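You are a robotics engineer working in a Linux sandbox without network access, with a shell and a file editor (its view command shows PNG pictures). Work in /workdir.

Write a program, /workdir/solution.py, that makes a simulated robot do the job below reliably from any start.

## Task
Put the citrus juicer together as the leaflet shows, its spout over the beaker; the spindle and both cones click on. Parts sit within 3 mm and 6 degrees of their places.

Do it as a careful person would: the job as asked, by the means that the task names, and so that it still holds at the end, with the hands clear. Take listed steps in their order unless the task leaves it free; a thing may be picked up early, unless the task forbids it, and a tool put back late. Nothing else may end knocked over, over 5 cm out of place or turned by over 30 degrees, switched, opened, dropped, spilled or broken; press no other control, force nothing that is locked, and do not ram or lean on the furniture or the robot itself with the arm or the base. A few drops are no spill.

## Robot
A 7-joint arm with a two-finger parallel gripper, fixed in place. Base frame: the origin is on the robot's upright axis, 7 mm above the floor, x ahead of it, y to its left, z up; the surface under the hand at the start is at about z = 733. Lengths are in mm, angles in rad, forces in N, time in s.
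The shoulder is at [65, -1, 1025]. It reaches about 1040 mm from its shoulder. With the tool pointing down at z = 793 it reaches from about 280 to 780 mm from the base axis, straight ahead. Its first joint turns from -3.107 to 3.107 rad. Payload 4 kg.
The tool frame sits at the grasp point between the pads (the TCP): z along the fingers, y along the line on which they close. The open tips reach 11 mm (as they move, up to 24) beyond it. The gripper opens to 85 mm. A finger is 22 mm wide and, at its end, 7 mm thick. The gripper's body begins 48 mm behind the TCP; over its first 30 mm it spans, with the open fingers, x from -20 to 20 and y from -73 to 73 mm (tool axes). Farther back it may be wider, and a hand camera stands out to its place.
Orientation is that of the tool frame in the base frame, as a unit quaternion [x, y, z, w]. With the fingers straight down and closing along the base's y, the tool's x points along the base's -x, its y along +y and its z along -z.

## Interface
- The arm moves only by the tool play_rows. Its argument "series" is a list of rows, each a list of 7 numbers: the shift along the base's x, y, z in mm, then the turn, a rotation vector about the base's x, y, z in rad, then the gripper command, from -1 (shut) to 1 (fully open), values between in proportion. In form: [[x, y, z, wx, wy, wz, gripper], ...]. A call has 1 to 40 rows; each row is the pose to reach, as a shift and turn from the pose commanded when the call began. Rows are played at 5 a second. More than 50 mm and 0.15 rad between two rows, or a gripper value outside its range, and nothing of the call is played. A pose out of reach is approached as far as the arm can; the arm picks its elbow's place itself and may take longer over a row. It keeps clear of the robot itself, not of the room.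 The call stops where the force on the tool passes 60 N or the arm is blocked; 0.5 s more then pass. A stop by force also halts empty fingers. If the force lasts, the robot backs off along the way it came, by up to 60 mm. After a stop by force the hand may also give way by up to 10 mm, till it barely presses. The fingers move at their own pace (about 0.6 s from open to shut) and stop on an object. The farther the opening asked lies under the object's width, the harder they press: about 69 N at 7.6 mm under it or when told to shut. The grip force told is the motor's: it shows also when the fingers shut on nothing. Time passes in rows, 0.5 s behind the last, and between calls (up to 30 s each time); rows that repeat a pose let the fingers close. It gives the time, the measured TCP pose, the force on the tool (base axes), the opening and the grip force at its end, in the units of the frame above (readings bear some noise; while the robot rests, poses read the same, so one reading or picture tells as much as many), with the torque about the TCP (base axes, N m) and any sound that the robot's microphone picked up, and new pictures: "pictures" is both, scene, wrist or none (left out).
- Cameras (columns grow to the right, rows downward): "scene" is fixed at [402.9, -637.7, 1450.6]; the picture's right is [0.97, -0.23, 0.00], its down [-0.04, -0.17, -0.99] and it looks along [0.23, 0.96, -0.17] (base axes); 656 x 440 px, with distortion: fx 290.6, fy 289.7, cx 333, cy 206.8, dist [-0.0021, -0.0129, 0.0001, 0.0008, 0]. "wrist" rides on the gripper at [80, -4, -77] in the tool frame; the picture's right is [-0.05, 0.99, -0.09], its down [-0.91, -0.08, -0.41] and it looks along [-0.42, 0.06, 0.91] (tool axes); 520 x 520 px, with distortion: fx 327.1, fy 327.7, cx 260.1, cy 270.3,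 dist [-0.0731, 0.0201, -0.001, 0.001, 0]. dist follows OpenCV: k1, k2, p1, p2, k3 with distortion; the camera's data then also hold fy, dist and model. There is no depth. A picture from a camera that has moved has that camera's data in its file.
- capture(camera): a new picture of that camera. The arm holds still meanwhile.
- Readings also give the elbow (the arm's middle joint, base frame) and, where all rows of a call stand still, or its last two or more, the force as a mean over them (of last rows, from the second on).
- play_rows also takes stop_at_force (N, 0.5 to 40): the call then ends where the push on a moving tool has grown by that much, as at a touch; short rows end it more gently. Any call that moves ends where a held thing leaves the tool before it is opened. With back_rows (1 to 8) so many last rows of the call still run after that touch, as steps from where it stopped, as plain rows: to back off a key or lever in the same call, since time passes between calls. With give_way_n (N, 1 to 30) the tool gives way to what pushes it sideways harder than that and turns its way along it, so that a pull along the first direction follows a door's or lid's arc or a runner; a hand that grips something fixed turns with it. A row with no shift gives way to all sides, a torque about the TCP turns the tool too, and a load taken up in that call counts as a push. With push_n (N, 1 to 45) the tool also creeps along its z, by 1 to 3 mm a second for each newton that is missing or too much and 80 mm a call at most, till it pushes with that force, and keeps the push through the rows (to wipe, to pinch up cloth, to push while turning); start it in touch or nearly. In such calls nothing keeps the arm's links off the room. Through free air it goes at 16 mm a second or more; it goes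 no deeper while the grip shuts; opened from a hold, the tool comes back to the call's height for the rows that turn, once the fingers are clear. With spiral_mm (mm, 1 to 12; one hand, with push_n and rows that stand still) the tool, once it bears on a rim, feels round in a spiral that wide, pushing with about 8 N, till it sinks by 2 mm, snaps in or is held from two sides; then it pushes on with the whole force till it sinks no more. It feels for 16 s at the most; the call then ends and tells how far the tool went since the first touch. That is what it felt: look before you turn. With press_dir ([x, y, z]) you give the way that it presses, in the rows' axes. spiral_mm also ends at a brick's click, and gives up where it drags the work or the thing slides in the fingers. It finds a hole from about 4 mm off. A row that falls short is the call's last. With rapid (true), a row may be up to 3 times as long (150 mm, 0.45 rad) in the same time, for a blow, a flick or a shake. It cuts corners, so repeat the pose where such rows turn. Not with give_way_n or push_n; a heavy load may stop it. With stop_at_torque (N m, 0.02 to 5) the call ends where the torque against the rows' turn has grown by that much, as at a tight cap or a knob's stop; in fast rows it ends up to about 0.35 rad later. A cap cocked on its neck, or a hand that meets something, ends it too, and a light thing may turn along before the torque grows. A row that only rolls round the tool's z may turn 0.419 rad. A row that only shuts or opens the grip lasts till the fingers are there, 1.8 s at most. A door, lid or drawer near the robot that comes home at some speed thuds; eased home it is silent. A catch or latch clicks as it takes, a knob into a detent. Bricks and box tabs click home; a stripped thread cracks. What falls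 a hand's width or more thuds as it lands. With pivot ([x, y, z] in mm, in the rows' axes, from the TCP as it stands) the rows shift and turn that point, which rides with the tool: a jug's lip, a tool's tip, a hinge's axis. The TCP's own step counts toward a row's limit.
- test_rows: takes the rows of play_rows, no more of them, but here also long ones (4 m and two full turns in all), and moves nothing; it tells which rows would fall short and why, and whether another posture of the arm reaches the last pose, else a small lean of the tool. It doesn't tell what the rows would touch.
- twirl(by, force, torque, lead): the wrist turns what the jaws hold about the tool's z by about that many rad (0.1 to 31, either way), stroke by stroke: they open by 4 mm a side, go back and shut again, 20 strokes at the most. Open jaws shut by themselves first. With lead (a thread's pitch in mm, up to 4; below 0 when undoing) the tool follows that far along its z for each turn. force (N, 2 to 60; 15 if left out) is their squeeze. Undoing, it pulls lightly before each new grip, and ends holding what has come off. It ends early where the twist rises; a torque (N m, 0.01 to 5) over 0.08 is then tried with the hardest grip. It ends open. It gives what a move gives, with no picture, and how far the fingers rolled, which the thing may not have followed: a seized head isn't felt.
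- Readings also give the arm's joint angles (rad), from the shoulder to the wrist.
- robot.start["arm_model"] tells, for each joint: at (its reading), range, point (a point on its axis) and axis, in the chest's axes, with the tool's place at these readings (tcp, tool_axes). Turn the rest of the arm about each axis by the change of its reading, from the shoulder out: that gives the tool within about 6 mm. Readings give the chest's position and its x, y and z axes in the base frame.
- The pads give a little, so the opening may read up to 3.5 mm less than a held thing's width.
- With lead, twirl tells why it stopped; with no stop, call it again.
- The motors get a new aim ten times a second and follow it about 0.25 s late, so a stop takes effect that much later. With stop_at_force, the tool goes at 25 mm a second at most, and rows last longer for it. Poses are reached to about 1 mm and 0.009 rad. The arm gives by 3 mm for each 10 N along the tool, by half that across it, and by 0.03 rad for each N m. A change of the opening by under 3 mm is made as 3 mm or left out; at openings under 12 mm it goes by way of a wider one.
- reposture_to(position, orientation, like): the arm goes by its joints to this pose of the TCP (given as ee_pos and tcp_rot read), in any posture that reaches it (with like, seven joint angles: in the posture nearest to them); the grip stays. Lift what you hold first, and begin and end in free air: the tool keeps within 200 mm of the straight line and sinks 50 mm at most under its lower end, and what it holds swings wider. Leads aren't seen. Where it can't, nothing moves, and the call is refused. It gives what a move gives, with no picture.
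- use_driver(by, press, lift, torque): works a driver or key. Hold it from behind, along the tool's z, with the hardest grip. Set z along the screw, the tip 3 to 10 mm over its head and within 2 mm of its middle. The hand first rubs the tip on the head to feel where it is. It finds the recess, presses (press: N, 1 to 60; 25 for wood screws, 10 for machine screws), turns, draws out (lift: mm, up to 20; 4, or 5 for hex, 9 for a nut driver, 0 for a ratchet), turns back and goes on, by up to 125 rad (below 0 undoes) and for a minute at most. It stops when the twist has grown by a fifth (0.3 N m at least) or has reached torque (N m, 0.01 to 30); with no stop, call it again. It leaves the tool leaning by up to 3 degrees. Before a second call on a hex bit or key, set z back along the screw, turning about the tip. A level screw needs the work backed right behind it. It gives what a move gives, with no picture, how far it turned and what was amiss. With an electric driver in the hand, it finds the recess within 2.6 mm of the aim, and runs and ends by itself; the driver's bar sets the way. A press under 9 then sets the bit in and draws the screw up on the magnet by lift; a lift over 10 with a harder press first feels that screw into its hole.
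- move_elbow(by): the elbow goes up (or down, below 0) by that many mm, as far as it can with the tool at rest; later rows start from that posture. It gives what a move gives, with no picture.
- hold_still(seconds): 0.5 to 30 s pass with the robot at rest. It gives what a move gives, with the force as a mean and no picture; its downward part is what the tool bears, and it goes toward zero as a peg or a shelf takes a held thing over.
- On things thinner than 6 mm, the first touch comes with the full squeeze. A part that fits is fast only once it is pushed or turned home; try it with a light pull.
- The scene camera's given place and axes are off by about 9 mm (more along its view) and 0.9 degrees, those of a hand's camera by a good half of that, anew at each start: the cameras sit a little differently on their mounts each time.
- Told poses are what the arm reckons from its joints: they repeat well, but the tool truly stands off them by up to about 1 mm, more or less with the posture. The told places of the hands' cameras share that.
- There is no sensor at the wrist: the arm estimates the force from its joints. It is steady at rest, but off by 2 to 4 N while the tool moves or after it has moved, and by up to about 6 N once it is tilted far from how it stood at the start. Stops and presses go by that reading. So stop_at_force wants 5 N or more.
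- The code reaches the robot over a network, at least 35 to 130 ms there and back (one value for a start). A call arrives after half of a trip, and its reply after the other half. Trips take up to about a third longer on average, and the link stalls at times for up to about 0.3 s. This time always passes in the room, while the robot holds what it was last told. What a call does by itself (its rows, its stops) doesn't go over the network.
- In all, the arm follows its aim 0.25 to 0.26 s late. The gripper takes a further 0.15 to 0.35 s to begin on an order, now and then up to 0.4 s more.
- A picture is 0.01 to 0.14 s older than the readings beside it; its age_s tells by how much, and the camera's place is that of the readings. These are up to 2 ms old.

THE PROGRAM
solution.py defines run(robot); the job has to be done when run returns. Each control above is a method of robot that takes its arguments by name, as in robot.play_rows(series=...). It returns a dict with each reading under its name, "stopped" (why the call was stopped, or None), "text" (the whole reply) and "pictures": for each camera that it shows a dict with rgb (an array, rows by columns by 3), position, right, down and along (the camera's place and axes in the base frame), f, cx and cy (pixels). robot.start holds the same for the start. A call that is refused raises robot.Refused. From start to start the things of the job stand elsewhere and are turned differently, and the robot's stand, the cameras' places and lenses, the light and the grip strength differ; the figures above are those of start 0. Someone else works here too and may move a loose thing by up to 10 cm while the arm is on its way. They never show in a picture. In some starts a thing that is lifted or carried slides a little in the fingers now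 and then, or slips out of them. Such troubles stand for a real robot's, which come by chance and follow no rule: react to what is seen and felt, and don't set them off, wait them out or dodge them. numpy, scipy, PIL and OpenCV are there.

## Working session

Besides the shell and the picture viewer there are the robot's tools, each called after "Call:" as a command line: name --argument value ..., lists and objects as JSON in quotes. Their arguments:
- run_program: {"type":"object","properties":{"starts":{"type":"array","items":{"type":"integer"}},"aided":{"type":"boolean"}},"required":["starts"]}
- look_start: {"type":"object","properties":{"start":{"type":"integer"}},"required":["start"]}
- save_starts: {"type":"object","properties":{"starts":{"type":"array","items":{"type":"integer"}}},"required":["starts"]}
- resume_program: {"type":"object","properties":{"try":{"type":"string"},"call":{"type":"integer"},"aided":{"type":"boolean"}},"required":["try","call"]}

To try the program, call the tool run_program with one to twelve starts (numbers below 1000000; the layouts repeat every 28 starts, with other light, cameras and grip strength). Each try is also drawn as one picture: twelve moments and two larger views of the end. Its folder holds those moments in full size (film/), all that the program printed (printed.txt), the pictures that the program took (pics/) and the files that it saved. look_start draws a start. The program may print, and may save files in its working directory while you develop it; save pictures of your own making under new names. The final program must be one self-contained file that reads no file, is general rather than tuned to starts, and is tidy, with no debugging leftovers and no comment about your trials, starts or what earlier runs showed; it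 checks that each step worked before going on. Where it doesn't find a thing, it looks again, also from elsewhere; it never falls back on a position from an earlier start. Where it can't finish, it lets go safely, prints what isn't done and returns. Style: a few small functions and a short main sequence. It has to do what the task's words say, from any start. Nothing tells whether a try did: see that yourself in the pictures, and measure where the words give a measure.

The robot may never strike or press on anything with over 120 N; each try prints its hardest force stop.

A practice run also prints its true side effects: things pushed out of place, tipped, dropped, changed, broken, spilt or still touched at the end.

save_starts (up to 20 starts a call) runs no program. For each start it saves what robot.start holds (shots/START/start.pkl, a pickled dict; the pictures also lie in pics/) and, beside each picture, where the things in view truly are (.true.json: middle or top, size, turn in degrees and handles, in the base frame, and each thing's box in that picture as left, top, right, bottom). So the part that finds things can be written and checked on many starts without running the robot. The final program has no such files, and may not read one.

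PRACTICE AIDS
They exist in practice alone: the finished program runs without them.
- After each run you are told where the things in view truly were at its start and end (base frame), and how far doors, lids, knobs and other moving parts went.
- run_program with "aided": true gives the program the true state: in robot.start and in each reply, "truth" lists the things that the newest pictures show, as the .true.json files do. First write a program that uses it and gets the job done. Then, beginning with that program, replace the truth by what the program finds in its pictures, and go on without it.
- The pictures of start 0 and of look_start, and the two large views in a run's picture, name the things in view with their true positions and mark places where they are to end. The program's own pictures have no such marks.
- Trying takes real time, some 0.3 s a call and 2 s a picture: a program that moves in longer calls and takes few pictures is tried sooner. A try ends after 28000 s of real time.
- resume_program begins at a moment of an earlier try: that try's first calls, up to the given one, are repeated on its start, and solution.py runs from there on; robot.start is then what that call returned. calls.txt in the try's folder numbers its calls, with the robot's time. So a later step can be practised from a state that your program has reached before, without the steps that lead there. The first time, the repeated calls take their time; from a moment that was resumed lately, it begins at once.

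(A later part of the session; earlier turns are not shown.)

```bash
cd /workdir && ls -la . src dev
```

```text
.:
total 92
drwxr-xr-x  8 agent agent  4096 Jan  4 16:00 .
drwxr-xr-x 22 root  root   4096 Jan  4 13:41 ..
drwxr-xr-x  2 agent agent  4096 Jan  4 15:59 dev
drwxr-xr-x  2 agent agent  4096 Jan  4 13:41 pics
drwxr-xr-x 35 agent agent  4096 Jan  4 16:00 runs
drwxr-xr-x 38 agent agent  4096 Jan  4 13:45 shots
-rw-r--r--  1 agent agent 59603 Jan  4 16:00 solution.py
drwxr-xr-x  2 agent agent  4096 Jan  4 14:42 src
drwxr-xr-x  3 agent agent  4096 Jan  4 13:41 start0

dev:
total 18296
drwxr-xr-x 2 agent agent    4096 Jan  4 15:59 .
drwxr-xr-x 8 agent agent    4096 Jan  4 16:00 ..
-rw-r--r-- 1 agent agent   81249 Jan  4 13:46 T.pkl
-rw-r--r-- 1 agent agent   84184 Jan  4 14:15 T2.pkl
-rw-r--r-- 1 agent agent    6839 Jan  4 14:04 aided1.py
-rw-r--r-- 1 agent agent    3029 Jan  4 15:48 an.py
-rw-r--r-- 1 agent agent    2720 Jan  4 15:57 b1.py
-rw-r--r-- 1 agent agent    1165 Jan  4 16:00 b2.py
-rw-r--r-- 1 agent agent     890 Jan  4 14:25 ba.pkl
-rw-r--r-- 1 agent agent    3172 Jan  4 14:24 ba.py
-rw-r--r-- 1 agent agent    1491 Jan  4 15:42 bias.py
-rwxr-xr-x 1 agent agent     180 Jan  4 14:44 build.sh
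-rw-r--r-- 1 agent agent 4210445 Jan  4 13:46 c1.png
-rw-r--r-- 1 agent agent 4175619 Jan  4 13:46 c2.png
-rw-r--r-- 1 agent agent    3981 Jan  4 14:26 cal.pkl
-rw-r--r-- 1 agent agent    1892 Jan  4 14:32 cal.py
-rw-r--r-- 1 agent agent     490 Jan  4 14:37 cal100.pkl
-rw-r--r-- 1 agent agent     490 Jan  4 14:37 cal101.pkl
-rw-r--r-- 1 agent agent     490 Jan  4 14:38 cal102.pkl
-rw-r--r-- 1 agent agent     490 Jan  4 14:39 cal103.pkl
-rw-r--r-- 1 agent agent     490 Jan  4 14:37 cal104.pkl
-rw-r--r-- 1 agent agent     490 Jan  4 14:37 cal105.pkl
-rw-r--r-- 1 agent agent     490 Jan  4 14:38 cal106.pkl
-rw-r--r-- 1 agent agent     490 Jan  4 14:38 cal107.pkl
-rw-r--r-- 1 agent agent     176 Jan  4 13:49 cal4.npy
-rw-r--r-- 1 agent agent    1411 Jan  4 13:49 cal4.py
-rw-r--r-- 1 agent agent     847 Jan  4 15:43 cov.py
-rw-r--r-- 1 agent agent    1944 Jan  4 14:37 det.py
-rw-r--r-- 1 agent agent     349 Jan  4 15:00 ed.py
-rw-r--r-- 1 agent agent     753 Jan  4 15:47 fit2.py
-rw-r--r-- 1 agent agent    2485 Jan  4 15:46 fitm.py
-rw-r--r-- 1 agent agent    1860 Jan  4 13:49 geo.py
-rw-r--r-- 1 agent agent    1427 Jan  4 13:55 hand.py
-rw-r--r-- 1 agent agent    2202 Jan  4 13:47 leaf.py
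-rw-r--r-- 1 agent agent    2440 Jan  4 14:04 lib0.py
-rw-r--r-- 1 agent agent  432136 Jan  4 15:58 m.png
-rw-r--r-- 1 agent agent  228100 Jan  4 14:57 m1.png
-rw-r--r-- 1 agent agent 1786020 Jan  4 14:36 m2.png
-rw-r--r-- 1 agent agent    2076 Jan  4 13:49 meas.py
-rw-r--r-- 1 agent agent     493 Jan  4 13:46 mont.py
-rw-r--r-- 1 agent agent    1335 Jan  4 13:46 ov.py
-rw-r--r-- 1 agent agent     892 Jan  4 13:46 ov2.py
-rw-r--r-- 1 agent agent     753 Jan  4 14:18 ov3.py
-rw-r--r-- 1 agent agent     712 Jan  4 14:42 plan.py
-rw-r--r-- 1 agent agent     894 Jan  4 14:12 pole.py
-rw-r--r-- 1 agent agent    1537 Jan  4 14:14 prof.py
-rw-r--r-- 1 agent agent    1481 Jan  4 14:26 profs.py
-rw-r--r-- 1 agent agent     306 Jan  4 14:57 q.py
-rw-r--r-- 1 agent agent    1494 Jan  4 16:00 res.py
-rw-r--r-- 1 agent agent    1575 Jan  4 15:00 sm.py
-rw-r--r-- 1 agent agent     477 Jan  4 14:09 tags.py
-rw-r--r-- 1 agent agent     351 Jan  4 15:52 tl.py
-rw-r--r-- 1 agent agent     444 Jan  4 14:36 v1.py
-rw-r--r-- 1 agent agent 3744165 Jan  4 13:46 w1.png
-rw-r--r-- 1 agent agent 3775550 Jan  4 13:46 w2.png
-rw-r--r-- 1 agent agent    1610 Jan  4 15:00 wrap.py

src:
total 64
drwxr-xr-x 2 agent agent  4096 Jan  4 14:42 .
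drwxr-xr-x 8 agent agent  4096 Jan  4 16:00 ..
-rw-r--r-- 1 agent agent  2162 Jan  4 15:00 a_geometry.py
-rw-r--r-- 1 agent agent  3919 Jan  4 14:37 b_shapes.py
-rw-r--r-- 1 agent agent  4046 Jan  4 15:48 c_parts.py
-rw-r--r-- 1 agent agent  9474 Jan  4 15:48 d_vision.py
-rw-r--r-- 1 agent agent  6162 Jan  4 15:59 e_arm.py
-rw-r--r-- 1 agent agent 11406 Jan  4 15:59 f_scene.py
-rw-r--r-- 1 agent agent 10556 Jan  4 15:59 g_job.py
```

```bash
cd /workdir && cat src/a_geometry.py src/b_shapes.py src/c_parts.py
```

```text
"""Puts the citrus juicer together in the order of its leaflet.

Every part is modelled as solids of revolution and is found by matching their edges and colour
in the hand camera's pictures. Lengths are in mm, angles in rad, poses are 4x4 matrices.
"""
from contextlib import suppress
from dataclasses import dataclass

import cv2
import numpy as np
from scipy.optimize import least_squares
from scipy.spatial.transform import Rotation

X, Y, UP = np.eye(3)


class Trouble(Exception):
    """A step did not work."""


# ---------------------------------------------------------------- geometry

def pose_of(shift=(0, 0, 0), turn=(0, 0, 0)):
    pose = np.eye(4)
    pose[:3, :3] = cv2.Rodrigues(np.array(turn, float))[0]
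    pose[:3, 3] = shift
    return pose


def turned(pose, turn, about=None):
    about = pose[:3, 3] if about is None else about
    return pose_of(about, turn) @ pose_of(-about) @ pose


def raised_to(pose, height):
    return pose_of(UP * max(height - pose[2, 3], 0)) @ pose


def apply(pose, points):
    return points @ pose[:3, :3].T + pose[:3, 3]


def turn_between(start, end):
    return Rotation.from_matrix(end[:3, :3] @ start[:3, :3].T).as_rotvec()


def swing(start, end):
    """The shortest turn that takes one unit vector to another."""
    normal = np.cross(start, end)
    sine = np.linalg.norm(normal)
    return normal / max(sine, 1e-9) * np.arctan2(sine, start @ end)


def tilt_of(pose):
    return np.linalg.norm(swing(pose[:3, 2], UP))


def level(heading):
    return np.array([np.cos(heading), np.sin(heading), np.zeros_like(heading)]).T


def heading_of(vector):
    return np.arctan2(vector[1], vector[0])


def wrap(angle):
    return (angle + np.pi) % (2 * np.pi) - np.pi


def all_round(count):
    return np.arange(count) * 2 * np.pi / count


def apart(one, other):
    return np.linalg.norm(one[:2, 3] - other[:2, 3])


def grid(half, step):
    """Level shifts that fill a square."""
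    ticks = np.arange(-(half // step), half // step + 1) * step
    return np.array([(x, y, 0) for x in ticks for y in ticks], float)


def ramp(value, low, high):
    return np.clip((value - low) / (high - low), 0, 1)


# ---------------------------------------------------------------- the parts

class Solid:
    """A solid of revolution, given by its anticlockwise outline of (radius, height) corners."""

    def __init__(self, colour, *corners, shift=(0, 0, 0), turn=(0, 0, 0)):
        self.colour, self.pose, self.radius = colour, pose_of(shift, turn), max(corners)[0]
        self.inverse = np.linalg.inv(self.pose)
        corners = np.array(corners, float)
        sides = np.roll(corners, -1, 0) - corners
        lengths = np.linalg.norm(sides, axis=1)
        slopes = sides / lengths[:, None]
        self.rings = np.array([(*corner, angle, *before, *after)
                               for corner, before, after in zip(corners, np.roll(slopes, 1, 0), slopes)
                               for angle in all_round(int(10 * corner[0] ** 0.5))])
        counts = np.ceil(2 * lengths / self.radius ** 0.5)
        self.wall = np.array([(*(corner + side * (step + 0.5) / count), *slope)
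                              for corner, side, slope, count in zip(corners, sides, slopes, counts)
                              for step in np.arange(count)])
        section = cv2.fillPoly(np.zeros((260, 160), np.uint8), [np.int32(corners * 2 + (0.5, 4.5))], 1)
        self.section = cv2.erode(section, np.ones((3, 3))) > 0
        inside = np.argwhere(self.section) / 2 - (2, 0)
        z, r = inside[np.linspace(0, len(inside) - 1, 30).astype(int)].T
        self.core = self.points(r, z, 2.4 * np.arange(30))
        self.hull = self.points(*np.repeat(corners, 16, 0).T, np.tile(all_round(16), len(corners)))

    def points(self, r, z, angle):
        return apply(self.pose, level(angle) * r[:, None] + UP * z[:, None])

    def contains(self, points):
        points = apply(self.inverse, points)
        rows = np.clip(points[..., 2] * 2 + 4.5, 0, 259).astype(int)
        columns = np.clip(np.hypot(points[..., 0], points[..., 1]) * 2 + 0.5, 0, 159).astype(int)
        return self.section[rows, columns]

    def edges(self, eye):
        """Short strokes along the creases, and along the silhouette as seen from eye."""
        eye = apply(self.inverse, eye)
        r, z, angle = self.rings.T[:3]
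        sight = np.c_[z - eye[2], level(angle) @ eye - r]
        before, after = self.rings[:, 3:5], self.rings[:, 5:]
        edge = ((before * after).sum(1) < 0.7) | ((before * sight).sum(1) * (after * sight).sum(1) < 0)
        r, z, angle = self.rings[edge, :3].T
        strokes = [(self.points(r, z, angle), self.points(r, z, angle + 0.01))]
        r, z, dr, dz = self.wall.T
        cosine = (dz * r - dr * (z - eye[2])) / (dz * np.hypot(*eye[:2]) + 1e-9)
        r, z, dr, dz, cosine = np.c_[self.wall, cosine][(abs(cosine) < 1) & (r > 0)].T
        for angle in (heading_of(eye) + np.arccos(cosine), heading_of(eye) - np.arccos(cosine)):
            strokes.append((self.points(r, z, angle), self.points(r + dr, z + dz, angle)))
        return np.concatenate(strokes, 1)


class Shape:
    """Solids and straight edges that are fixed to each other; those behind the screens don't show."""

    def __init__(self, *solids, lines=(), screens=()):
        self.solids, self.screens = solids, solids + screens
        beads = [np.linspace(*line, int(5 + np.linalg.norm(np.subtract(*line)) / 4)) for line in lines]
        self.strokes = [(line[:-1], line[1:]) for line in beads]
        self.hull = np.vstack([solid.hull for solid in solids])
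        self.radius, self.height = solids[0].radius, self.hull[:, 2].max()

    def edges(self, eye):
        strokes = np.concatenate([solid.edges(eye) for solid in self.solids] + self.strokes, 1)
        rays = eye - strokes[0]
        rays /= np.linalg.norm(rays, axis=1)[:, None]
        steps = strokes[0][:, None] + rays[:, None] * np.linspace(1, 12, 56)[:, None] ** 2
        return strokes[:, ~np.any([solid.contains(steps).any(1) for solid in self.screens], axis=0)]


@dataclass(eq=False)
class Part:
    """A part at the nominal size. Its frame is in the middle of its foot."""
    name: str
    shape: Shape
    seat: tuple = (0, 0, 0)     # where it belongs, in the frame of the base
    guide: "Part" = None        # the part that it is lined up with
    sink: float = 0             # how deep it goes in
    width: float = 0            # between the fingers
    grip: float = 0             # height of the fingertips
    offset: float = 0           # of the grip from the axis
    squeeze: float = 85         # how far under the width the fingers are asked to go
    give: float = 0             # how much it is squashed then
    clicks: bool = False
    pointer: Shape = None       # what stands out from the round shape along x
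    seated: Shape = None        # what shows of it in the juicer, if not all


HOUSING = Solid("blue", (0, -0.9), (59.2, -0.9), (60.2, 81.4), (55.9, 97.4), (55.9, 105.5), (51.7, 105.5),
                (51.7, 97.4), (11, 97.4), (11, 115.5), (7, 115.5), (7, 97.4), (0, 97.4))
TRAY = Solid("black", (0, 0), (37, 0), (37, 6), (34.5, 6), (34.5, 11.5), (31.5, 11.5), (31.5, 6), (0, 6), shift=98 * X)
TRAY_SIDES = [((14, 58 * y, 6), (106, 36 * y, 6)) for y in (1, -1)]
NOTCH_SIDES = [((51.7, 7.1 * y, 105.5), (55.7, 7.7 * y, 105.5)) for y in (1, -1)]
PAN = Solid("metal", (0, 0), (29.8, 0), (30, 16), (26.8, 16), (26.8, 3.5), (0, 3.5))
CUP = Solid("green", (0, 0.5), (24, 0.5), (27, 66), (24.5, 66), (22, 3), (0, 3))
SEAL = Solid("orange", (11.8, 0.8), (18, 0.8), (18, 9.8), (11.8, 9.8))
BLOCK = Solid("wood", (14, 20), (22, 20), (22, 24), (14, 24))
BASIN = Solid("pale", (12, 10), (46, 10), (46, 0), (50, 0), (50, 10), (64, 10), (64, 58), (61, 58), (61, 14),
              (14.7, 14), (14.7, 42), (11.7, 42))
SPOUT = Solid("pale", (0, 0), (5.5, 0), (5.5, 27), (4, 31), (0, 33), shift=(61.5, 0, 20), turn=1.72 * Y)
SIEVE = Solid("pale", (15.6, 0), (59.5, 0), (60, 23), (66, 23), (66, 26), (57.3, 26), (56.7, 3), (15.6, 3))
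HUB = Solid("black", (7, 0), (13, 0), (13, 14), (7, 14))
BLADES = [Solid("black", (0, 12), (3, 12), (3, 50), (0, 50), shift=7 * UP, turn=x * np.pi / 2 * Y) for x in (1, -1)]
SMALL_DOME = Solid("green", (0, 0), (20.8, 0), (20.8, 9.5), (17.7, 19.5), (12, 30.5), (6.4, 38), (2, 42), (0, 42))
LARGE_DOME = Solid("orange", (0, 0), (28.8, 0), (28.8, 12.6), (23, 30), (17, 41), (8, 51.6), (2.5, 56), (0, 56))
BELL = Solid("pale", (0, 8), (64, 8), (64, 10), (56, 10), (52.5, 46.5), (40.5, 60), (0, 68.5))
KNOB = Solid("metal", (0, 68.5), (11.7, 68.5), (11.7, 84), (0, 84))


def stem(above):
    return Solid("black", (0, above), (6, above), (6, 81), (0, 81))


BASE = Part("juicer base", Shape(HOUSING), pointer=Shape(TRAY, lines=TRAY_SIDES + NOTCH_SIDES, screens=(HOUSING,)))
DISH = Part("drip dish", Shape(PAN), (98, 0, 6.5), BASE, sink=5, width=60, grip=7)
BEAKER = Part("juice beaker", Shape(CUP), (98, 0, 10.5), DISH, sink=12, width=54, grip=42, squeeze=6)
RING = Part("seal ring", Shape(SEAL), (0, 0, 98), BASE, sink=18, width=36, grip=2, give=18)
SPINDLE = Part("drive spindle", Shape(stem(0)), (0, 0, 98), BASE, sink=18, width=12, grip=52, clicks=True,
               seated=Shape(stem(56)))
BOWL = Part("juice bowl", Shape(BASIN), (0, 0, 98), BASE, sink=8, width=29.5, grip=20,
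            pointer=Shape(SPOUT, screens=(BASIN,)))
STRAINER = Part("pulp strainer", Shape(SIEVE), (0, 0, 133), BOWL, sink=23, width=10, grip=8, offset=61.3)
PADDLE = Part("pulp paddle", Shape(HUB), (0, 0, 140), SPINDLE, sink=40, width=26, grip=2,
              pointer=Shape(*BLADES, screens=(HUB,)))
LIME_CONE = Part("lime cone", Shape(SMALL_DOME), (0, 0, 155), SPINDLE, sink=25, width=42, grip=2, clicks=True)
ORANGE_CONE = Part("orange cone", Shape(LARGE_DOME), (0, 0, 155), LIME_CONE, sink=20, width=58, grip=2, clicks=True)
COVER = Part("dust cover", Shape(BELL, KNOB), (0, 0, 153), STRAINER, sink=6, width=24, grip=71)
LEAFLET_ORDER = [DISH, BEAKER, RING, SPINDLE, BOWL, STRAINER, PADDLE, LIME_CONE, ORANGE_CONE, COVER]
SPINDLE_IN_BLOCK = Shape(stem(24), screens=(BLOCK,))
```

```bash
cd /workdir && cat src/d_vision.py src/e_arm.py
```

```text
# ---------------------------------------------------------------- seeing

@dataclass
class Calibration:
    """What has to be measured before parts can be told by their size."""
    mount: np.ndarray       # true pose of the hand camera in the frame of its told pose
    scale: float = 1.0      # size of the parts against the nominal size
    table: float = 740.0    # height of the table top


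def told_pose(picture):
    pose = np.eye(4)
    pose[:3] = np.transpose([picture[key] for key in ("right", "down", "along", "position")])
    return pose


class View:
    """One picture of the hand camera, less what the given convex bodies cover."""

    def __init__(self, picture, calibration, bodies):
        self.lens, self.calibration, self.told = picture, calibration, told_pose(picture)
        self.image = cv2.GaussianBlur(picture["rgb"].astype(np.float32), (0, 0), 0.7)
        self.free = np.pad(np.ones(np.subtract(self.image.shape[:2], 8), np.uint8), 4)
        for body in bodies:
            self.hide(body)
        slope = (cv2.Sobel(self.image, -1, 1, 0) + 1j * cv2.Sobel(self.image, -1, 0, 1)) / 8
        power, doubled = (abs(slope) ** 2).sum(2), (slope ** 2).sum(2)
        self.grain = max(np.sqrt(np.median(power)), 0.7)
        real, imaginary, power = (cv2.GaussianBlur(layer, (0, 0), 0.8) for layer in (doubled.real, doubled.imag, power))
        self.edge_field = (real + 1j * imaginary) / (power + (2.5 * self.grain) ** 2)
        red, green, blue = np.log(self.image + 8).transpose(2, 0, 1)
        light = np.log(self.image.max(2) + 8)
        light -= np.median(light[self.free > 0])
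        self.colours = {"blue": ramp(np.minimum(blue, green + 0.1) - red, 0.02, 0.22),
                        "green": ramp(green - blue, 0.2, 0.45) * ramp(green - red, -0.1, 0.05),
                        "orange": ramp(red - blue, 0.4, 0.75) * ramp(red - green, 0.05, 0.25),
                        "wood": ramp(red - blue, 0.15, 0.35) * ramp(light, 0, 0.3),
                        "metal": ramp(abs(red - blue), 0.55, 0.3),
                        "pale": ramp(abs(red - blue), 0.55, 0.3) * ramp(light, -0.8, -0.1),
                        "black": ramp(light, -0.1, -0.5)}

    def camera(self):
        return self.told @ self.calibration.mount

    def project(self, points):
        camera, lens = self.camera(), self.lens
        local = (points - camera[:3, 3]) @ camera[:3, :3]
        depth = np.maximum(local[..., 2], 1)
        x, y = local[..., 0] / depth, local[..., 1] / depth
        k1, k2, p1, p2, _ = lens["dist"]
        r2 = np.minimum(x * x + y * y, 2.5)
        radial = 1 + k1 * r2 + k2 * r2 * r2 + 2 * np.clip(p1 * y + p2 * x, -0.01, 0.01)
        return np.stack([lens["f"] * (x * radial + p2 * r2) + lens["cx"],
                         lens["fy"] * (y * radial + p1 * r2) + lens["cy"]], -1)

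    def pixels(self, pose, points, shifts=0):
        """Where points of a shape at that pose show in the picture."""
        return self.project(apply(pose, points * self.calibration.scale) + shifts)

    def index(self, pixels):
        height, width = self.free.shape
        return (np.clip(pixels[..., 1] + 0.5, 0, height - 1).astype(int),
                np.clip(pixels[..., 0] + 0.5, 0, width - 1).astype(int))

    def share_of(self, shape, pose):
        return self.free[self.index(self.pixels(pose, shape.hull))].mean()

    def hide(self, body):
        outline = cv2.convexHull(np.int32(self.project(body)))
        cv2.fillConvexPoly(self.free, outline, 0)
        cv2.polylines(self.free, [outline], True, 0, 7)

    def outline(self, shape, pose):
        """The edge points of a shape that are in sight: in its frame, as pixels, and their normals."""
        strokes = shape.edges(apply(np.linalg.inv(pose), self.camera()[:3, 3]) / self.calibration.scale)
        pixels, ends = self.pixels(pose, strokes)
        normals = (ends - pixels)[:, ::-1] * (1, -1)
        return strokes[0], pixels, normals / (np.linalg.norm(normals, axis=1)[:, None] + 1e-9)

    def agreement(self, shape, pose, shifts):
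        """For the edges and for each solid's colour, at each shift of the pose: the points that match and that show."""
        points, _, normals = self.outline(shape, pose)
        some = slice(0, None, len(points) // 70 + 1)
        where = self.index(self.pixels(pose, points[some], shifts[:, None]))
        votes = [((self.edge_field[where] * (normals[some] @ (1, -1j)) ** 2).real, self.free[where])]
        for solid in shape.screens:
            where = self.index(self.pixels(pose, solid.core, shifts[:, None]))
            votes.append((self.colours[solid.colour][where], self.free[where] * 4))
        return [((match * shown).sum(1), shown.sum(1)) for match, shown in votes]

    def pairs(self, shapes, pose, reach):
        """Outline points, each with the picture's edge about within reach pixels, a normal and a weight."""
        points, pixels, normals = map(np.vstack, zip(*(self.outline(shape, pose) for shape in shapes if shape)))
        offsets = np.arange(-2 * reach - 1, 2 * reach + 1.1, 0.5)
        lines = np.float32(pixels[:, None] + offsets[:, None] * normals[:, None])
        colours = cv2.remap(self.image, lines, None, cv2.INTER_CUBIC)
        slope = np.linalg.norm(colours[:, 2:] - colours[:, :-2], axis=2)
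        before, here, after = slope[:, :-2], slope[:, 1:-1], slope[:, 2:]
        peaks = (here >= before) & (here > after) & (here > 2.5 * self.grain)
        merit = peaks * np.sqrt(here) * np.exp(-0.5 * (offsets[2:-2] / reach) ** 2)
        best = np.arange(len(points)), merit.argmax(1)
        bend = np.minimum(before[best] - 2 * here[best] + after[best], -1e-6)
        found = pixels + normals * (offsets[2:-2][best[1]] + (before[best] - after[best]) / bend / 4)[:, None]
        weights = here[best] / np.hypot(here[best], 6 * self.grain)
        keep = peaks.any(1) & (self.free[self.index(pixels)] > 0)
        return points[keep], found[keep], normals[keep], weights[keep]

    def misfit(self, pose, pairs):
        """Distances in pixels between outline points and their edges, with outliers toned down."""
        points, found, normals, weights = pairs
        gaps = ((self.pixels(pose, points) - found) * normals).sum(1)
        return weights * np.sign(gaps) * np.sqrt(np.log1p((gaps / 0.5) ** 2))


def search(shape, views, poses, shifts=np.zeros((1, 3))):
    """Each pose at its best shift, with a score of up to 1; the best comes first."""
    found = [(0.0, poses[0])]
    for pose in poses:
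        results = [view.agreement(shape, pose, shifts) for view in views
                   if view.free[view.index(view.pixels(pose, shape.hull[::23], shifts[::47, None]))].any()]
        if results:
            edges, *colours = (matched / (shown + 15) for matched, shown in np.sum(results, axis=0))
            scores = edges * np.prod(colours, axis=0) ** (1 / len(colours))
            found.append((scores.max(), pose_of(shifts[scores.argmax()]) @ pose))
    return sorted(found, key=lambda entry: -entry[0])


def refine(shapes, views, pose, slack, frame=None):
    """Fits a pose to the edges; slack is about how far it may shift along and turn about frame's axes."""
    frame = pose_of(pose[:3, 3]) if frame is None else frame
    start, steps = np.linalg.inv(frame) @ pose, np.zeros(6)

    def moved(steps):
        return frame @ pose_of(*(steps * slack).reshape(2, 3)) @ start

    def misfit(steps):
        return np.concatenate([4 * steps] + [view.misfit(moved(steps), pair) for view, pair in zip(views, pairs)])

    for reach in (3, 2, 1.5, 1):
        pairs = [view.pairs(shapes, moved(steps), reach) for view in views]
        steps = least_squares(misfit, steps, max_nfev=15).x
    return moved(steps)


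def best_heading(pointer, views, pose):
    """Turns a pose about its own axis till its pointer matches."""
    poses = [pose @ pose_of(turn=UP * angle) for angle in all_round(240)]
    return search(pointer, views, poses)[0][1]


def calibrate(views, base):
    """Fits the camera's mount, the table's height and the parts' size to views of the base; gives its pose."""
    calibration, pairs = views[0].calibration, []
    for view in views:
        sight = view.camera()[:3, 3] - apply(base, 100 * UP)
        shifts = np.vstack([grid(24, 1.5) + sight * share for share in np.linspace(-0.16, 0.16, 17)])
        alone = search(BASE.shape, [view], [base], shifts)[0][1]
        alone = refine([BASE.shape], [view], alone, (10, 10, 20, 0.02, 0.02, 0))
        pairs.append(view.pairs([BASE.shape], alone, 1.5))

    def adopt(values):
        calibration.mount = pose_of(3 * values[:3], 0.006 * values[3:6])
        calibration.table, calibration.scale = values[8:10]
        return pose_of(values[6:9], UP * values[10])

    def misfit(values):
        pose = adopt(values)
        return np.concatenate([values[:6]] + [view.misfit(pose, pair) for view, pair in zip(views, pairs)])

    def settle(values, shapes):
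        for reach in (2, 1.5, 1):
            pairs[:] = [view.pairs(shapes, adopt(values), reach) for view in views]
            values = least_squares(misfit, values, x_scale="jac", max_nfev=30).x
        return values

    values = least_squares(misfit, np.r_[np.zeros(6), base[:3, 3], 1, 0], x_scale="jac", max_nfev=60).x
    values = settle(values, [BASE.shape])
    values[10] = heading_of(best_heading(BASE.pointer, views, adopt(values))[:, 0])
    return adopt(settle(values, [BASE.shape, BASE.pointer]))


# ---------------------------------------------------------------- the arm

SHOULDER = np.array([62.0, 0, 1025])
LEAST_SPAN = 270        # from the shoulder to the wrist
FULL_SPAN = 722
FULL_TWIST = 2.75       # of the last joint


def fingertip(opening):
    """How far the fingers reach beyond the TCP."""
    return np.sqrt(57 ** 2 - (opening / 2 - 5) ** 2) - 32.5


def hand_bodies(opening):
    """The fingers, their links, the gripper's body and the cameras, as point sets in the tool frame."""
    half, tip = opening / 2, fingertip(opening)
    finger = [((-11, half, tip), (11, half + 7, tip - 12)), ((-11, half, tip - 12), (11, half + 14, tip - 40)),
              ((-19, half, tip - 40), (19, half + 30, tip - 60)), ((-20, 0, -48), (20, 45 + half / 2, -90))]
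    boxes = [np.multiply(box, (1, side, 1)) for box in finger for side in (1, -1)]
    boxes += [((-38, -38, -70), (38, 38, -160)), ((62, -16, -80), (96, 16, -115)),
              ((-67, -21, -85), (-35, 21, -125)), ((30, -46, -135), (68, 46, -165))]
    return [np.stack(np.meshgrid(*np.linspace(*box, 3).T), -1).reshape(-1, 3) for box in boxes]


def bearing(position):
    return heading_of(position - SHOULDER)


def distance_out(position):
    return np.linalg.norm((position - SHOULDER)[..., :2], axis=-1)


def wrist_span(tool):
    return np.linalg.norm(apply(tool, -310 * UP) - SHOULDER)


def pointing_down(position, heading, lean=0.0):
    """A tool pose with the camera's side toward heading, and the fingers leaning that way."""
    return pose_of(position, UP * heading) @ pose_of(turn=-lean * Y) @ pose_of(turn=np.pi * X)


def within_reach(tool, about=None):
    """Leans the tool outward or inward as far as the arm needs."""
    for _ in range(60):
        excess = wrist_span(tool) - np.clip(wrist_span(tool), LEAST_SPAN, FULL_SPAN)
        if not excess:
            break
        tool = turned(tool, 0.02 * np.sign(excess) * level(bearing(tool[:3, 3]) - np.pi / 2), about)
    return tool


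def to_polar(tool, twist=0.0):
    """Distance, bearing, height, twist of the last joint (the one near that given) and lean of a tool pose."""
    lean, toward = swing(-UP, tool[:3, 2]), bearing(tool[:3, 3])
    twist += wrap(heading_of(turned(tool, -lean)[:, 0]) - toward - twist)
    return np.array([distance_out(tool[:3, 3]), toward, tool[2, 3], twist, *lean])


def from_polar(distance, toward, height, twist, *lean):
    position = SHOULDER * (1, 1, 0) + distance * level(toward) + height * UP
    return turned(pointing_down(position, toward + twist), lean)


def eased_path(start, end):
    """Poses between two polar poses, round the shoulder, in steps that the arm can take."""
    for count in range(1, 400, 2):
        shares = 0.5 - 0.5 * np.cos(np.linspace(0, np.pi, count + 1))
        path = [within_reach(from_polar(*(start + share * (end - start)))) for share in shares]
        if all(np.linalg.norm((b - a)[:3, 3]) < 40 and np.linalg.norm(turn_between(a, b)) < 0.14
               for a, b in zip(path, path[1:])):
            break
    return path[1:]


class Arm:
    def __init__(self, robot):
        self.robot, self.reply, self.opening, self.clicked = robot, robot.start, 85, False
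        self.camera = np.linalg.inv(self.tool) @ told_pose(robot.start["pictures"]["wrist"])

    @property
    def tool(self):
        return pose_of(self.reply["ee_pos"], Rotation.from_quat(self.reply["tcp_rot"]).as_rotvec())

    @property
    def width(self):
        return self.reply["gripper_width"]

    def play(self, path, **options):
        """Goes through the poses; tells whether a touch ended it."""
        start = self.tool
        for first in range(0, len(path), 40):
            piece = path[first:first + 40]
            rows = [np.r_[(pose - start)[:3, 3], turn_between(start, pose), self.opening / 42.5 - 1].tolist()
                    for pose in piece]
            self.reply, start = self.robot.play_rows(series=rows, **options), piece[-1]
            self.clicked |= any(line.startswith("heard") and ("snap" in line or "click" in line)
                                for line in self.reply["text"].splitlines())
            if "as much as was asked" in self.reply["text"]:
                return True
            if self.reply["stopped"] or "out of reach" in self.reply["text"]:
                raise Trouble(self.reply["stopped"] or "a pose is out of reach")
        return False

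    def go(self, *poses, **options):
        """Moves through free air by way of the poses and comes to rest."""
        stops = [to_polar(self.tool, self.reply["joint angles"][6])] + [to_polar(pose) for pose in poses]
        path = [pose for start, end in zip(stops, stops[1:]) for pose in eased_path(start, end)]
        self.play(path + path[-1:] * 2, **options)

    def feel_down(self, depth, force=8, step=2.0):
        """Goes straight down till a touch; gives the depth that is left."""
        start = self.tool
        depths = np.linspace(0, depth, int(abs(depth) / step) + 2)[1:]
        self.play([pose_of(-UP * down) @ start for down in depths], stop_at_force=force)
        return depth - (start - self.tool)[2, 3]

    def straighten(self):
        """Evens out the first and third joints, which share a turn while the upper arm stands upright."""
        joints = np.array(self.reply["joint angles"])
        if abs(joints[2]) > 0.5 and abs(joints[1]) < 0.4:
            like = joints + joints[2] * np.array([1, 0, -1, 0, 0, 0, 0])
            with suppress(self.robot.Refused):
                self.reply = self.robot.reposture_to(position=list(self.reply["ee_pos"]),
                                                     orientation=list(self.reply["tcp_rot"]), like=like.tolist())

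    def viewpoint(self, target, twist, lean, distance=0.0):
        """The tool pose from which the camera has the target before it at that distance."""
        sight = apply(self.camera, distance * np.array([0, -0.2, 1]))
        return within_reach(pointing_down(target, bearing(target) + twist, lean) @ pose_of(-sight), target)

    def set_fingers(self, opening):
        self.opening = float(np.clip(opening, 0, 85))
        self.play([self.tool] * 4)
```

```bash
cd /workdir && cat src/f_scene.py
```

```text
# ---------------------------------------------------------------- keeping track of the parts

FOUND = 0.3     # least score of a match


class Scene:
    """Where the parts are: loose, in the hand or fitted."""

    def __init__(self, arm):
        self.arm, self.calibration = arm, Calibration(np.eye(4))
        self.poses, self.fitted = {}, [BASE]
        self.held, self.in_hand, self.taken_at = None, None, None

    @property
    def scale(self):
        return self.calibration.scale

    @property
    def table(self):
        return self.calibration.table

    @property
    def loose(self):
        return [part for part in LEAFLET_ORDER if part not in self.fitted and part is not self.held]

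    @property
    def anchor(self):
        """The uppermost wide part of the juicer."""
        return [part for part in self.fitted if part.shape.radius > 50][-1]

    def body(self, part, pose=None):
        hull = np.vstack([shape.hull for shape in (part.shape, part.pointer) if shape])
        return apply(self.poses[part] if pose is None else pose, hull * self.scale)

    def seat(self, part):
        seat = self.poses[BASE] @ pose_of(np.multiply(part.seat, self.scale))
        if part.guide is not BASE:
            seat[:2, 3] = self.poses[part.guide][:2, 3]
        return seat

    def obstacles(self, parts):
        """Upright cylinders round the parts' solids, as rows of x, y, radius and top."""
        rows = []
        for part in parts:
            for solid in part.shape.solids + (part.pointer.solids if part.pointer else ()):
                points = apply(self.poses[part], solid.hull * self.scale)
                middle, radius = cv2.minEnclosingCircle(np.float32(points[:, :2]))
                rows.append((*middle, radius, points[:, 2].max()))
        return np.array(rows)

    def way_to(self, tool):
        """Up, across above all the parts, and down."""
        hang = 40
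        if self.held:
            hang = max(pose[2, 3] - self.body(self.held, pose @ self.in_hand)[:, 2].min()
                       for pose in (tool, self.arm.tool))
        height = max((self.body(part)[:, 2].max() for part in self.poses), default=self.table + 200) + hang + 25
        return raised_to(self.arm.tool, height), raised_to(tool, height), tool

    def look(self, *way):
        self.arm.go(*way, pictures="wrist")
        fingers = [apply(self.arm.tool, body) for body in hand_bodies(self.arm.width)[:8]]
        view = View(self.arm.reply["pictures"]["wrist"], self.calibration, fingers)
        if self.held:
            self.see_held(view)
        return view

    def look_down(self, eye, lean=0.35):
        view = self.look(*self.way_to(self.arm.viewpoint(eye, 0, lean))[:2])
        self.arm.straighten()
        return view

    def look_round(self, position, height):
        """From above and from three sides, since a spout may hide and a flat top may glare."""
        sides = level(bearing(position) + np.array([1, 3, 5]) * np.pi / 3)
        return [self.look_down(position + height * (UP + 0.22 * side)) for side in sides]

    def sweep(self, bearings, distance):
        if abs(bearings[-1] - bearing(self.arm.tool[:3, 3])) < abs(bearings[0] - bearing(self.arm.tool[:3, 3])):
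            bearings = bearings[::-1]
        return [self.look_down(from_polar(distance, toward, self.table + 470, 0, 0, 0, 0)[:3, 3], 0.55)
                for toward in bearings]

    def tiles(self, middle, radius):
        return [pose_of((middle + shift) * (1, 1, 0) + UP * self.table) for shift in grid(radius, 80)
                if np.linalg.norm(shift) <= radius + 40 and 190 < distance_out(middle + shift) < 980]

    def survey(self):
        """Finds the base, calibrates on it, and finds the other parts round it."""
        for distance in (490, 620, 400):
            views = self.sweep(np.linspace(-1.6, 1.6, 8), distance)
            shifts = np.vstack([grid(40, 3) + UP * rise for rise in (-24, 0, 24)])
            score, base = max((search(BASE.shape, [view], self.tiles(view.told[:3, 3], 320), shifts)[0]
                               for view in views), key=lambda entry: entry[0])
            if score > 0.2:
                break
        else:
            raise Trouble("the juicer base is nowhere to be seen")
        base[2, 3] = self.table
        for stance in ((2.5, 0.1, 200), (1.3, 0.45, 280), (0, -0.1, 220), (0, 0.7, 240), (-1.3, 0, 200), (-2.5, 0.3, 280)):
            views.append(self.look(self.arm.viewpoint(apply(base, 100 * UP), *stance)))
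        self.poses[BASE] = calibrate([view for view in views if view.share_of(BASE.shape, base) > 0.8], base)
        self.identify(views, {part: self.tiles(base[:3, 3], 560) for part in self.loose})

    def candidates(self, part, views, tiles):
        shape, rest = (SPINDLE_IN_BLOCK, pose_of(4 * UP)) if part is SPINDLE else (part.shape, np.eye(4))
        return [(score, part, shape, pose)
                for score, pose in search(shape, views, [tile @ rest for tile in tiles], grid(40, 2))]

    def identify(self, views, places):
        """Gives each part the best match among its places that no other part has taken; tells which it found."""
        candidates = [entry for part, tiles in places.items() for entry in self.candidates(part, views, tiles)]
        known = [part for part in self.poses if part not in places]
        for score, part, shape, pose in sorted(candidates, key=lambda entry: -entry[0]):
            if score < FOUND or part in known:
                continue
            taken = self.obstacles(known)
            if all(np.linalg.norm(taken[:, :2] - pose[:2, 3], axis=1) > np.maximum(taken[:, 2], shape.radius)):
                self.poses[part] = self.settled(part, shape, views, pose)
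                known.append(part)
        return [part for part in places if part in known]

    def settled(self, part, shape, views, pose):
        pose = refine([shape], views, pose, (5, 5, 0, 0, 0, 0))
        if part.pointer:
            pose = refine([shape, part.pointer], views, best_heading(part.pointer, views, pose), (5, 5, 0, 0, 0, 0.1))
        return pose

    def find_on_table(self, part):
        """Looks for a part and its neighbours round the place where it was last."""
        views = self.look_round(self.tiles(self.poses[part][:3, 3], 0)[0][:3, 3], 330)
        shown = [other for other in self.loose if other in self.poses and
                 (other is part or max(view.share_of(other.shape, self.poses[other]) for view in views) > 0.8)]
        return part in self.identify(views, {other: self.tiles(self.poses[other][:3, 3], 160) for other in shown})

    def find_on_juicer(self, part):
        """Looks for a part in its seat, or caught above it."""
        seat, shape = self.seat(part), part.seated or part.shape
        views = self.look_round(seat[:3, 3], 230)
        score, pose = search(shape, views, [seat], grid(4, 0.5))[0]
        tilts = np.array([1, 2, 3]) * (0.22 if part is RING else 0.1)
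        tilted = [seat] + [turned(seat, tilt * axis) for tilt in tilts for axis in level(all_round(12))]
        shifts = np.vstack([grid(9, 1.5) + UP * rise for rise in range(3, int(part.sink) + 12, 3)])
        other_score, other_pose = search(shape, views, tilted, shifts)[0]
        self.checked = [score, other_score]
        if 0.85 * other_score > score:
            score, pose = other_score, other_pose
        if score > 0.2:
            self.poses[part] = self.settled(part, shape, views, refine([shape], views, pose, (2, 2, 3, 0.05, 0.05, 0)))
        self.checked += [self.poses.get(part), seat]
        return score > 0.2

    def is_seated(self, part):
        pose, seat = self.poses[part], self.seat(part)
        rise = abs(pose - seat)[2, 3] + tilt_of(pose) * part.shape.radius
        return apart(pose, seat) < 4 and rise < 3 + 4 * part.clicks

    def accept(self, part):
        """From now on the part belongs to the juicer."""
        seat = self.seat(part)
        seat[:2, 3] = apply(self.poses[part], (part.seated or part.shape).hull.mean(0))[:2]
        self.poses[part] = seat
        self.fitted.append(part)

    def locate(self, part):
        """Looks for a loose part where it was last, and all over the table if it has gone."""
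        if part in self.poses and apart(self.poses[part], self.seat(part)) < 20 and self.find_on_juicer(part):
            return
        for distance in (480, 650, 380, None):
            if part in self.poses and self.find_on_table(part):
                return
            self.poses.pop(part, None)
            if distance:
                base = self.poses[BASE][:3, 3]
                views = self.sweep(np.clip(bearing(base) + np.linspace(-0.8, 0.8, 5), -1.7, 1.7), distance)
                self.identify(views, {other: self.tiles(base, 640) for other in self.loose})
        raise Trouble(f"the {part.name} is nowhere to be seen")

    def locate_juicer(self):
        anchor, last = self.anchor, self.poses[self.anchor]
        views = self.look_round(apply(last, UP * anchor.shape.height), 270)
        score, pose = search(anchor.shape, views, [pose_of(shift) @ last for shift in grid(80, 80)], grid(40, 2))[0]
        if score < 0.2:
            raise Trouble("the juicer is nowhere to be seen")
        self.move_juicer(self.settled(anchor, anchor.shape, views, pose) @ np.linalg.inv(last))

    def track(self, part, shape, view):
        """The level shift of a part from where it was last seen, if it is still about there."""
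        score, pose = search(shape, [view], [self.poses[part]], grid(12, 1))[0]
        self.track_score = score
        if score < 0.2:
            raise Trouble(f"the {part.name} is not where it was")
        return refine([shape], [view], pose, (5, 5, 0, 0, 0, 0)) @ np.linalg.inv(self.poses[part])

    def track_juicer(self, view, guide):
        landmark = guide if guide is DISH else self.anchor
        self.move_juicer(self.track(landmark, landmark.shape, view))
        if guide is not landmark:
            self.poses[guide] = refine([guide.seated or guide.shape], [view], self.poses[guide], (1, 1, 0, 0, 0, 0))

    def move_juicer(self, motion):
        for part in self.fitted:
            self.poses[part] = motion @ self.poses[part]

    def fingers_fit(self, part):
        return abs(part.width * self.scale - part.give - 1 - self.arm.width) < 3.5

    def see_held(self, view):
        """Measures how the held part sits in the fingers, and leaves it out of the view."""
        part = self.held
        tool = self.arm.tool @ np.diag([1, 1 - part.give / part.width, 1, 1])
        pads = self.arm.tool @ pose_of(UP * (fingertip(self.arm.width) - 10))
        pads = turned(pads, swing(pads[:3, 2], -UP))
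        droops = np.linspace(-0.35, 0.35, 29) if part.offset else [0]
        poses = [turned(tool @ self.in_hand, pads[:3, 0] * droop, pads[:3, 3]) for droop in droops]
        score, pose = search(part.shape, [view], poses, UP * np.arange(-12, 4, 0.5)[:, None])[0]
        self.held_score = score
        if not self.fingers_fit(part):
            self.poses[part], self.held = self.taken_at @ self.in_hand, None
            raise Trouble(f"the {part.name} is not in the fingers")
        pose = refine([part.shape, part.pointer], [view], pose, (1, 1, 2, 0.03, 0.03, 0.05 * (part is PADDLE)), pads)
        self.in_hand = np.linalg.inv(tool) @ pose
        view.hide(apply(pose, part.shape.hull * self.scale))
```

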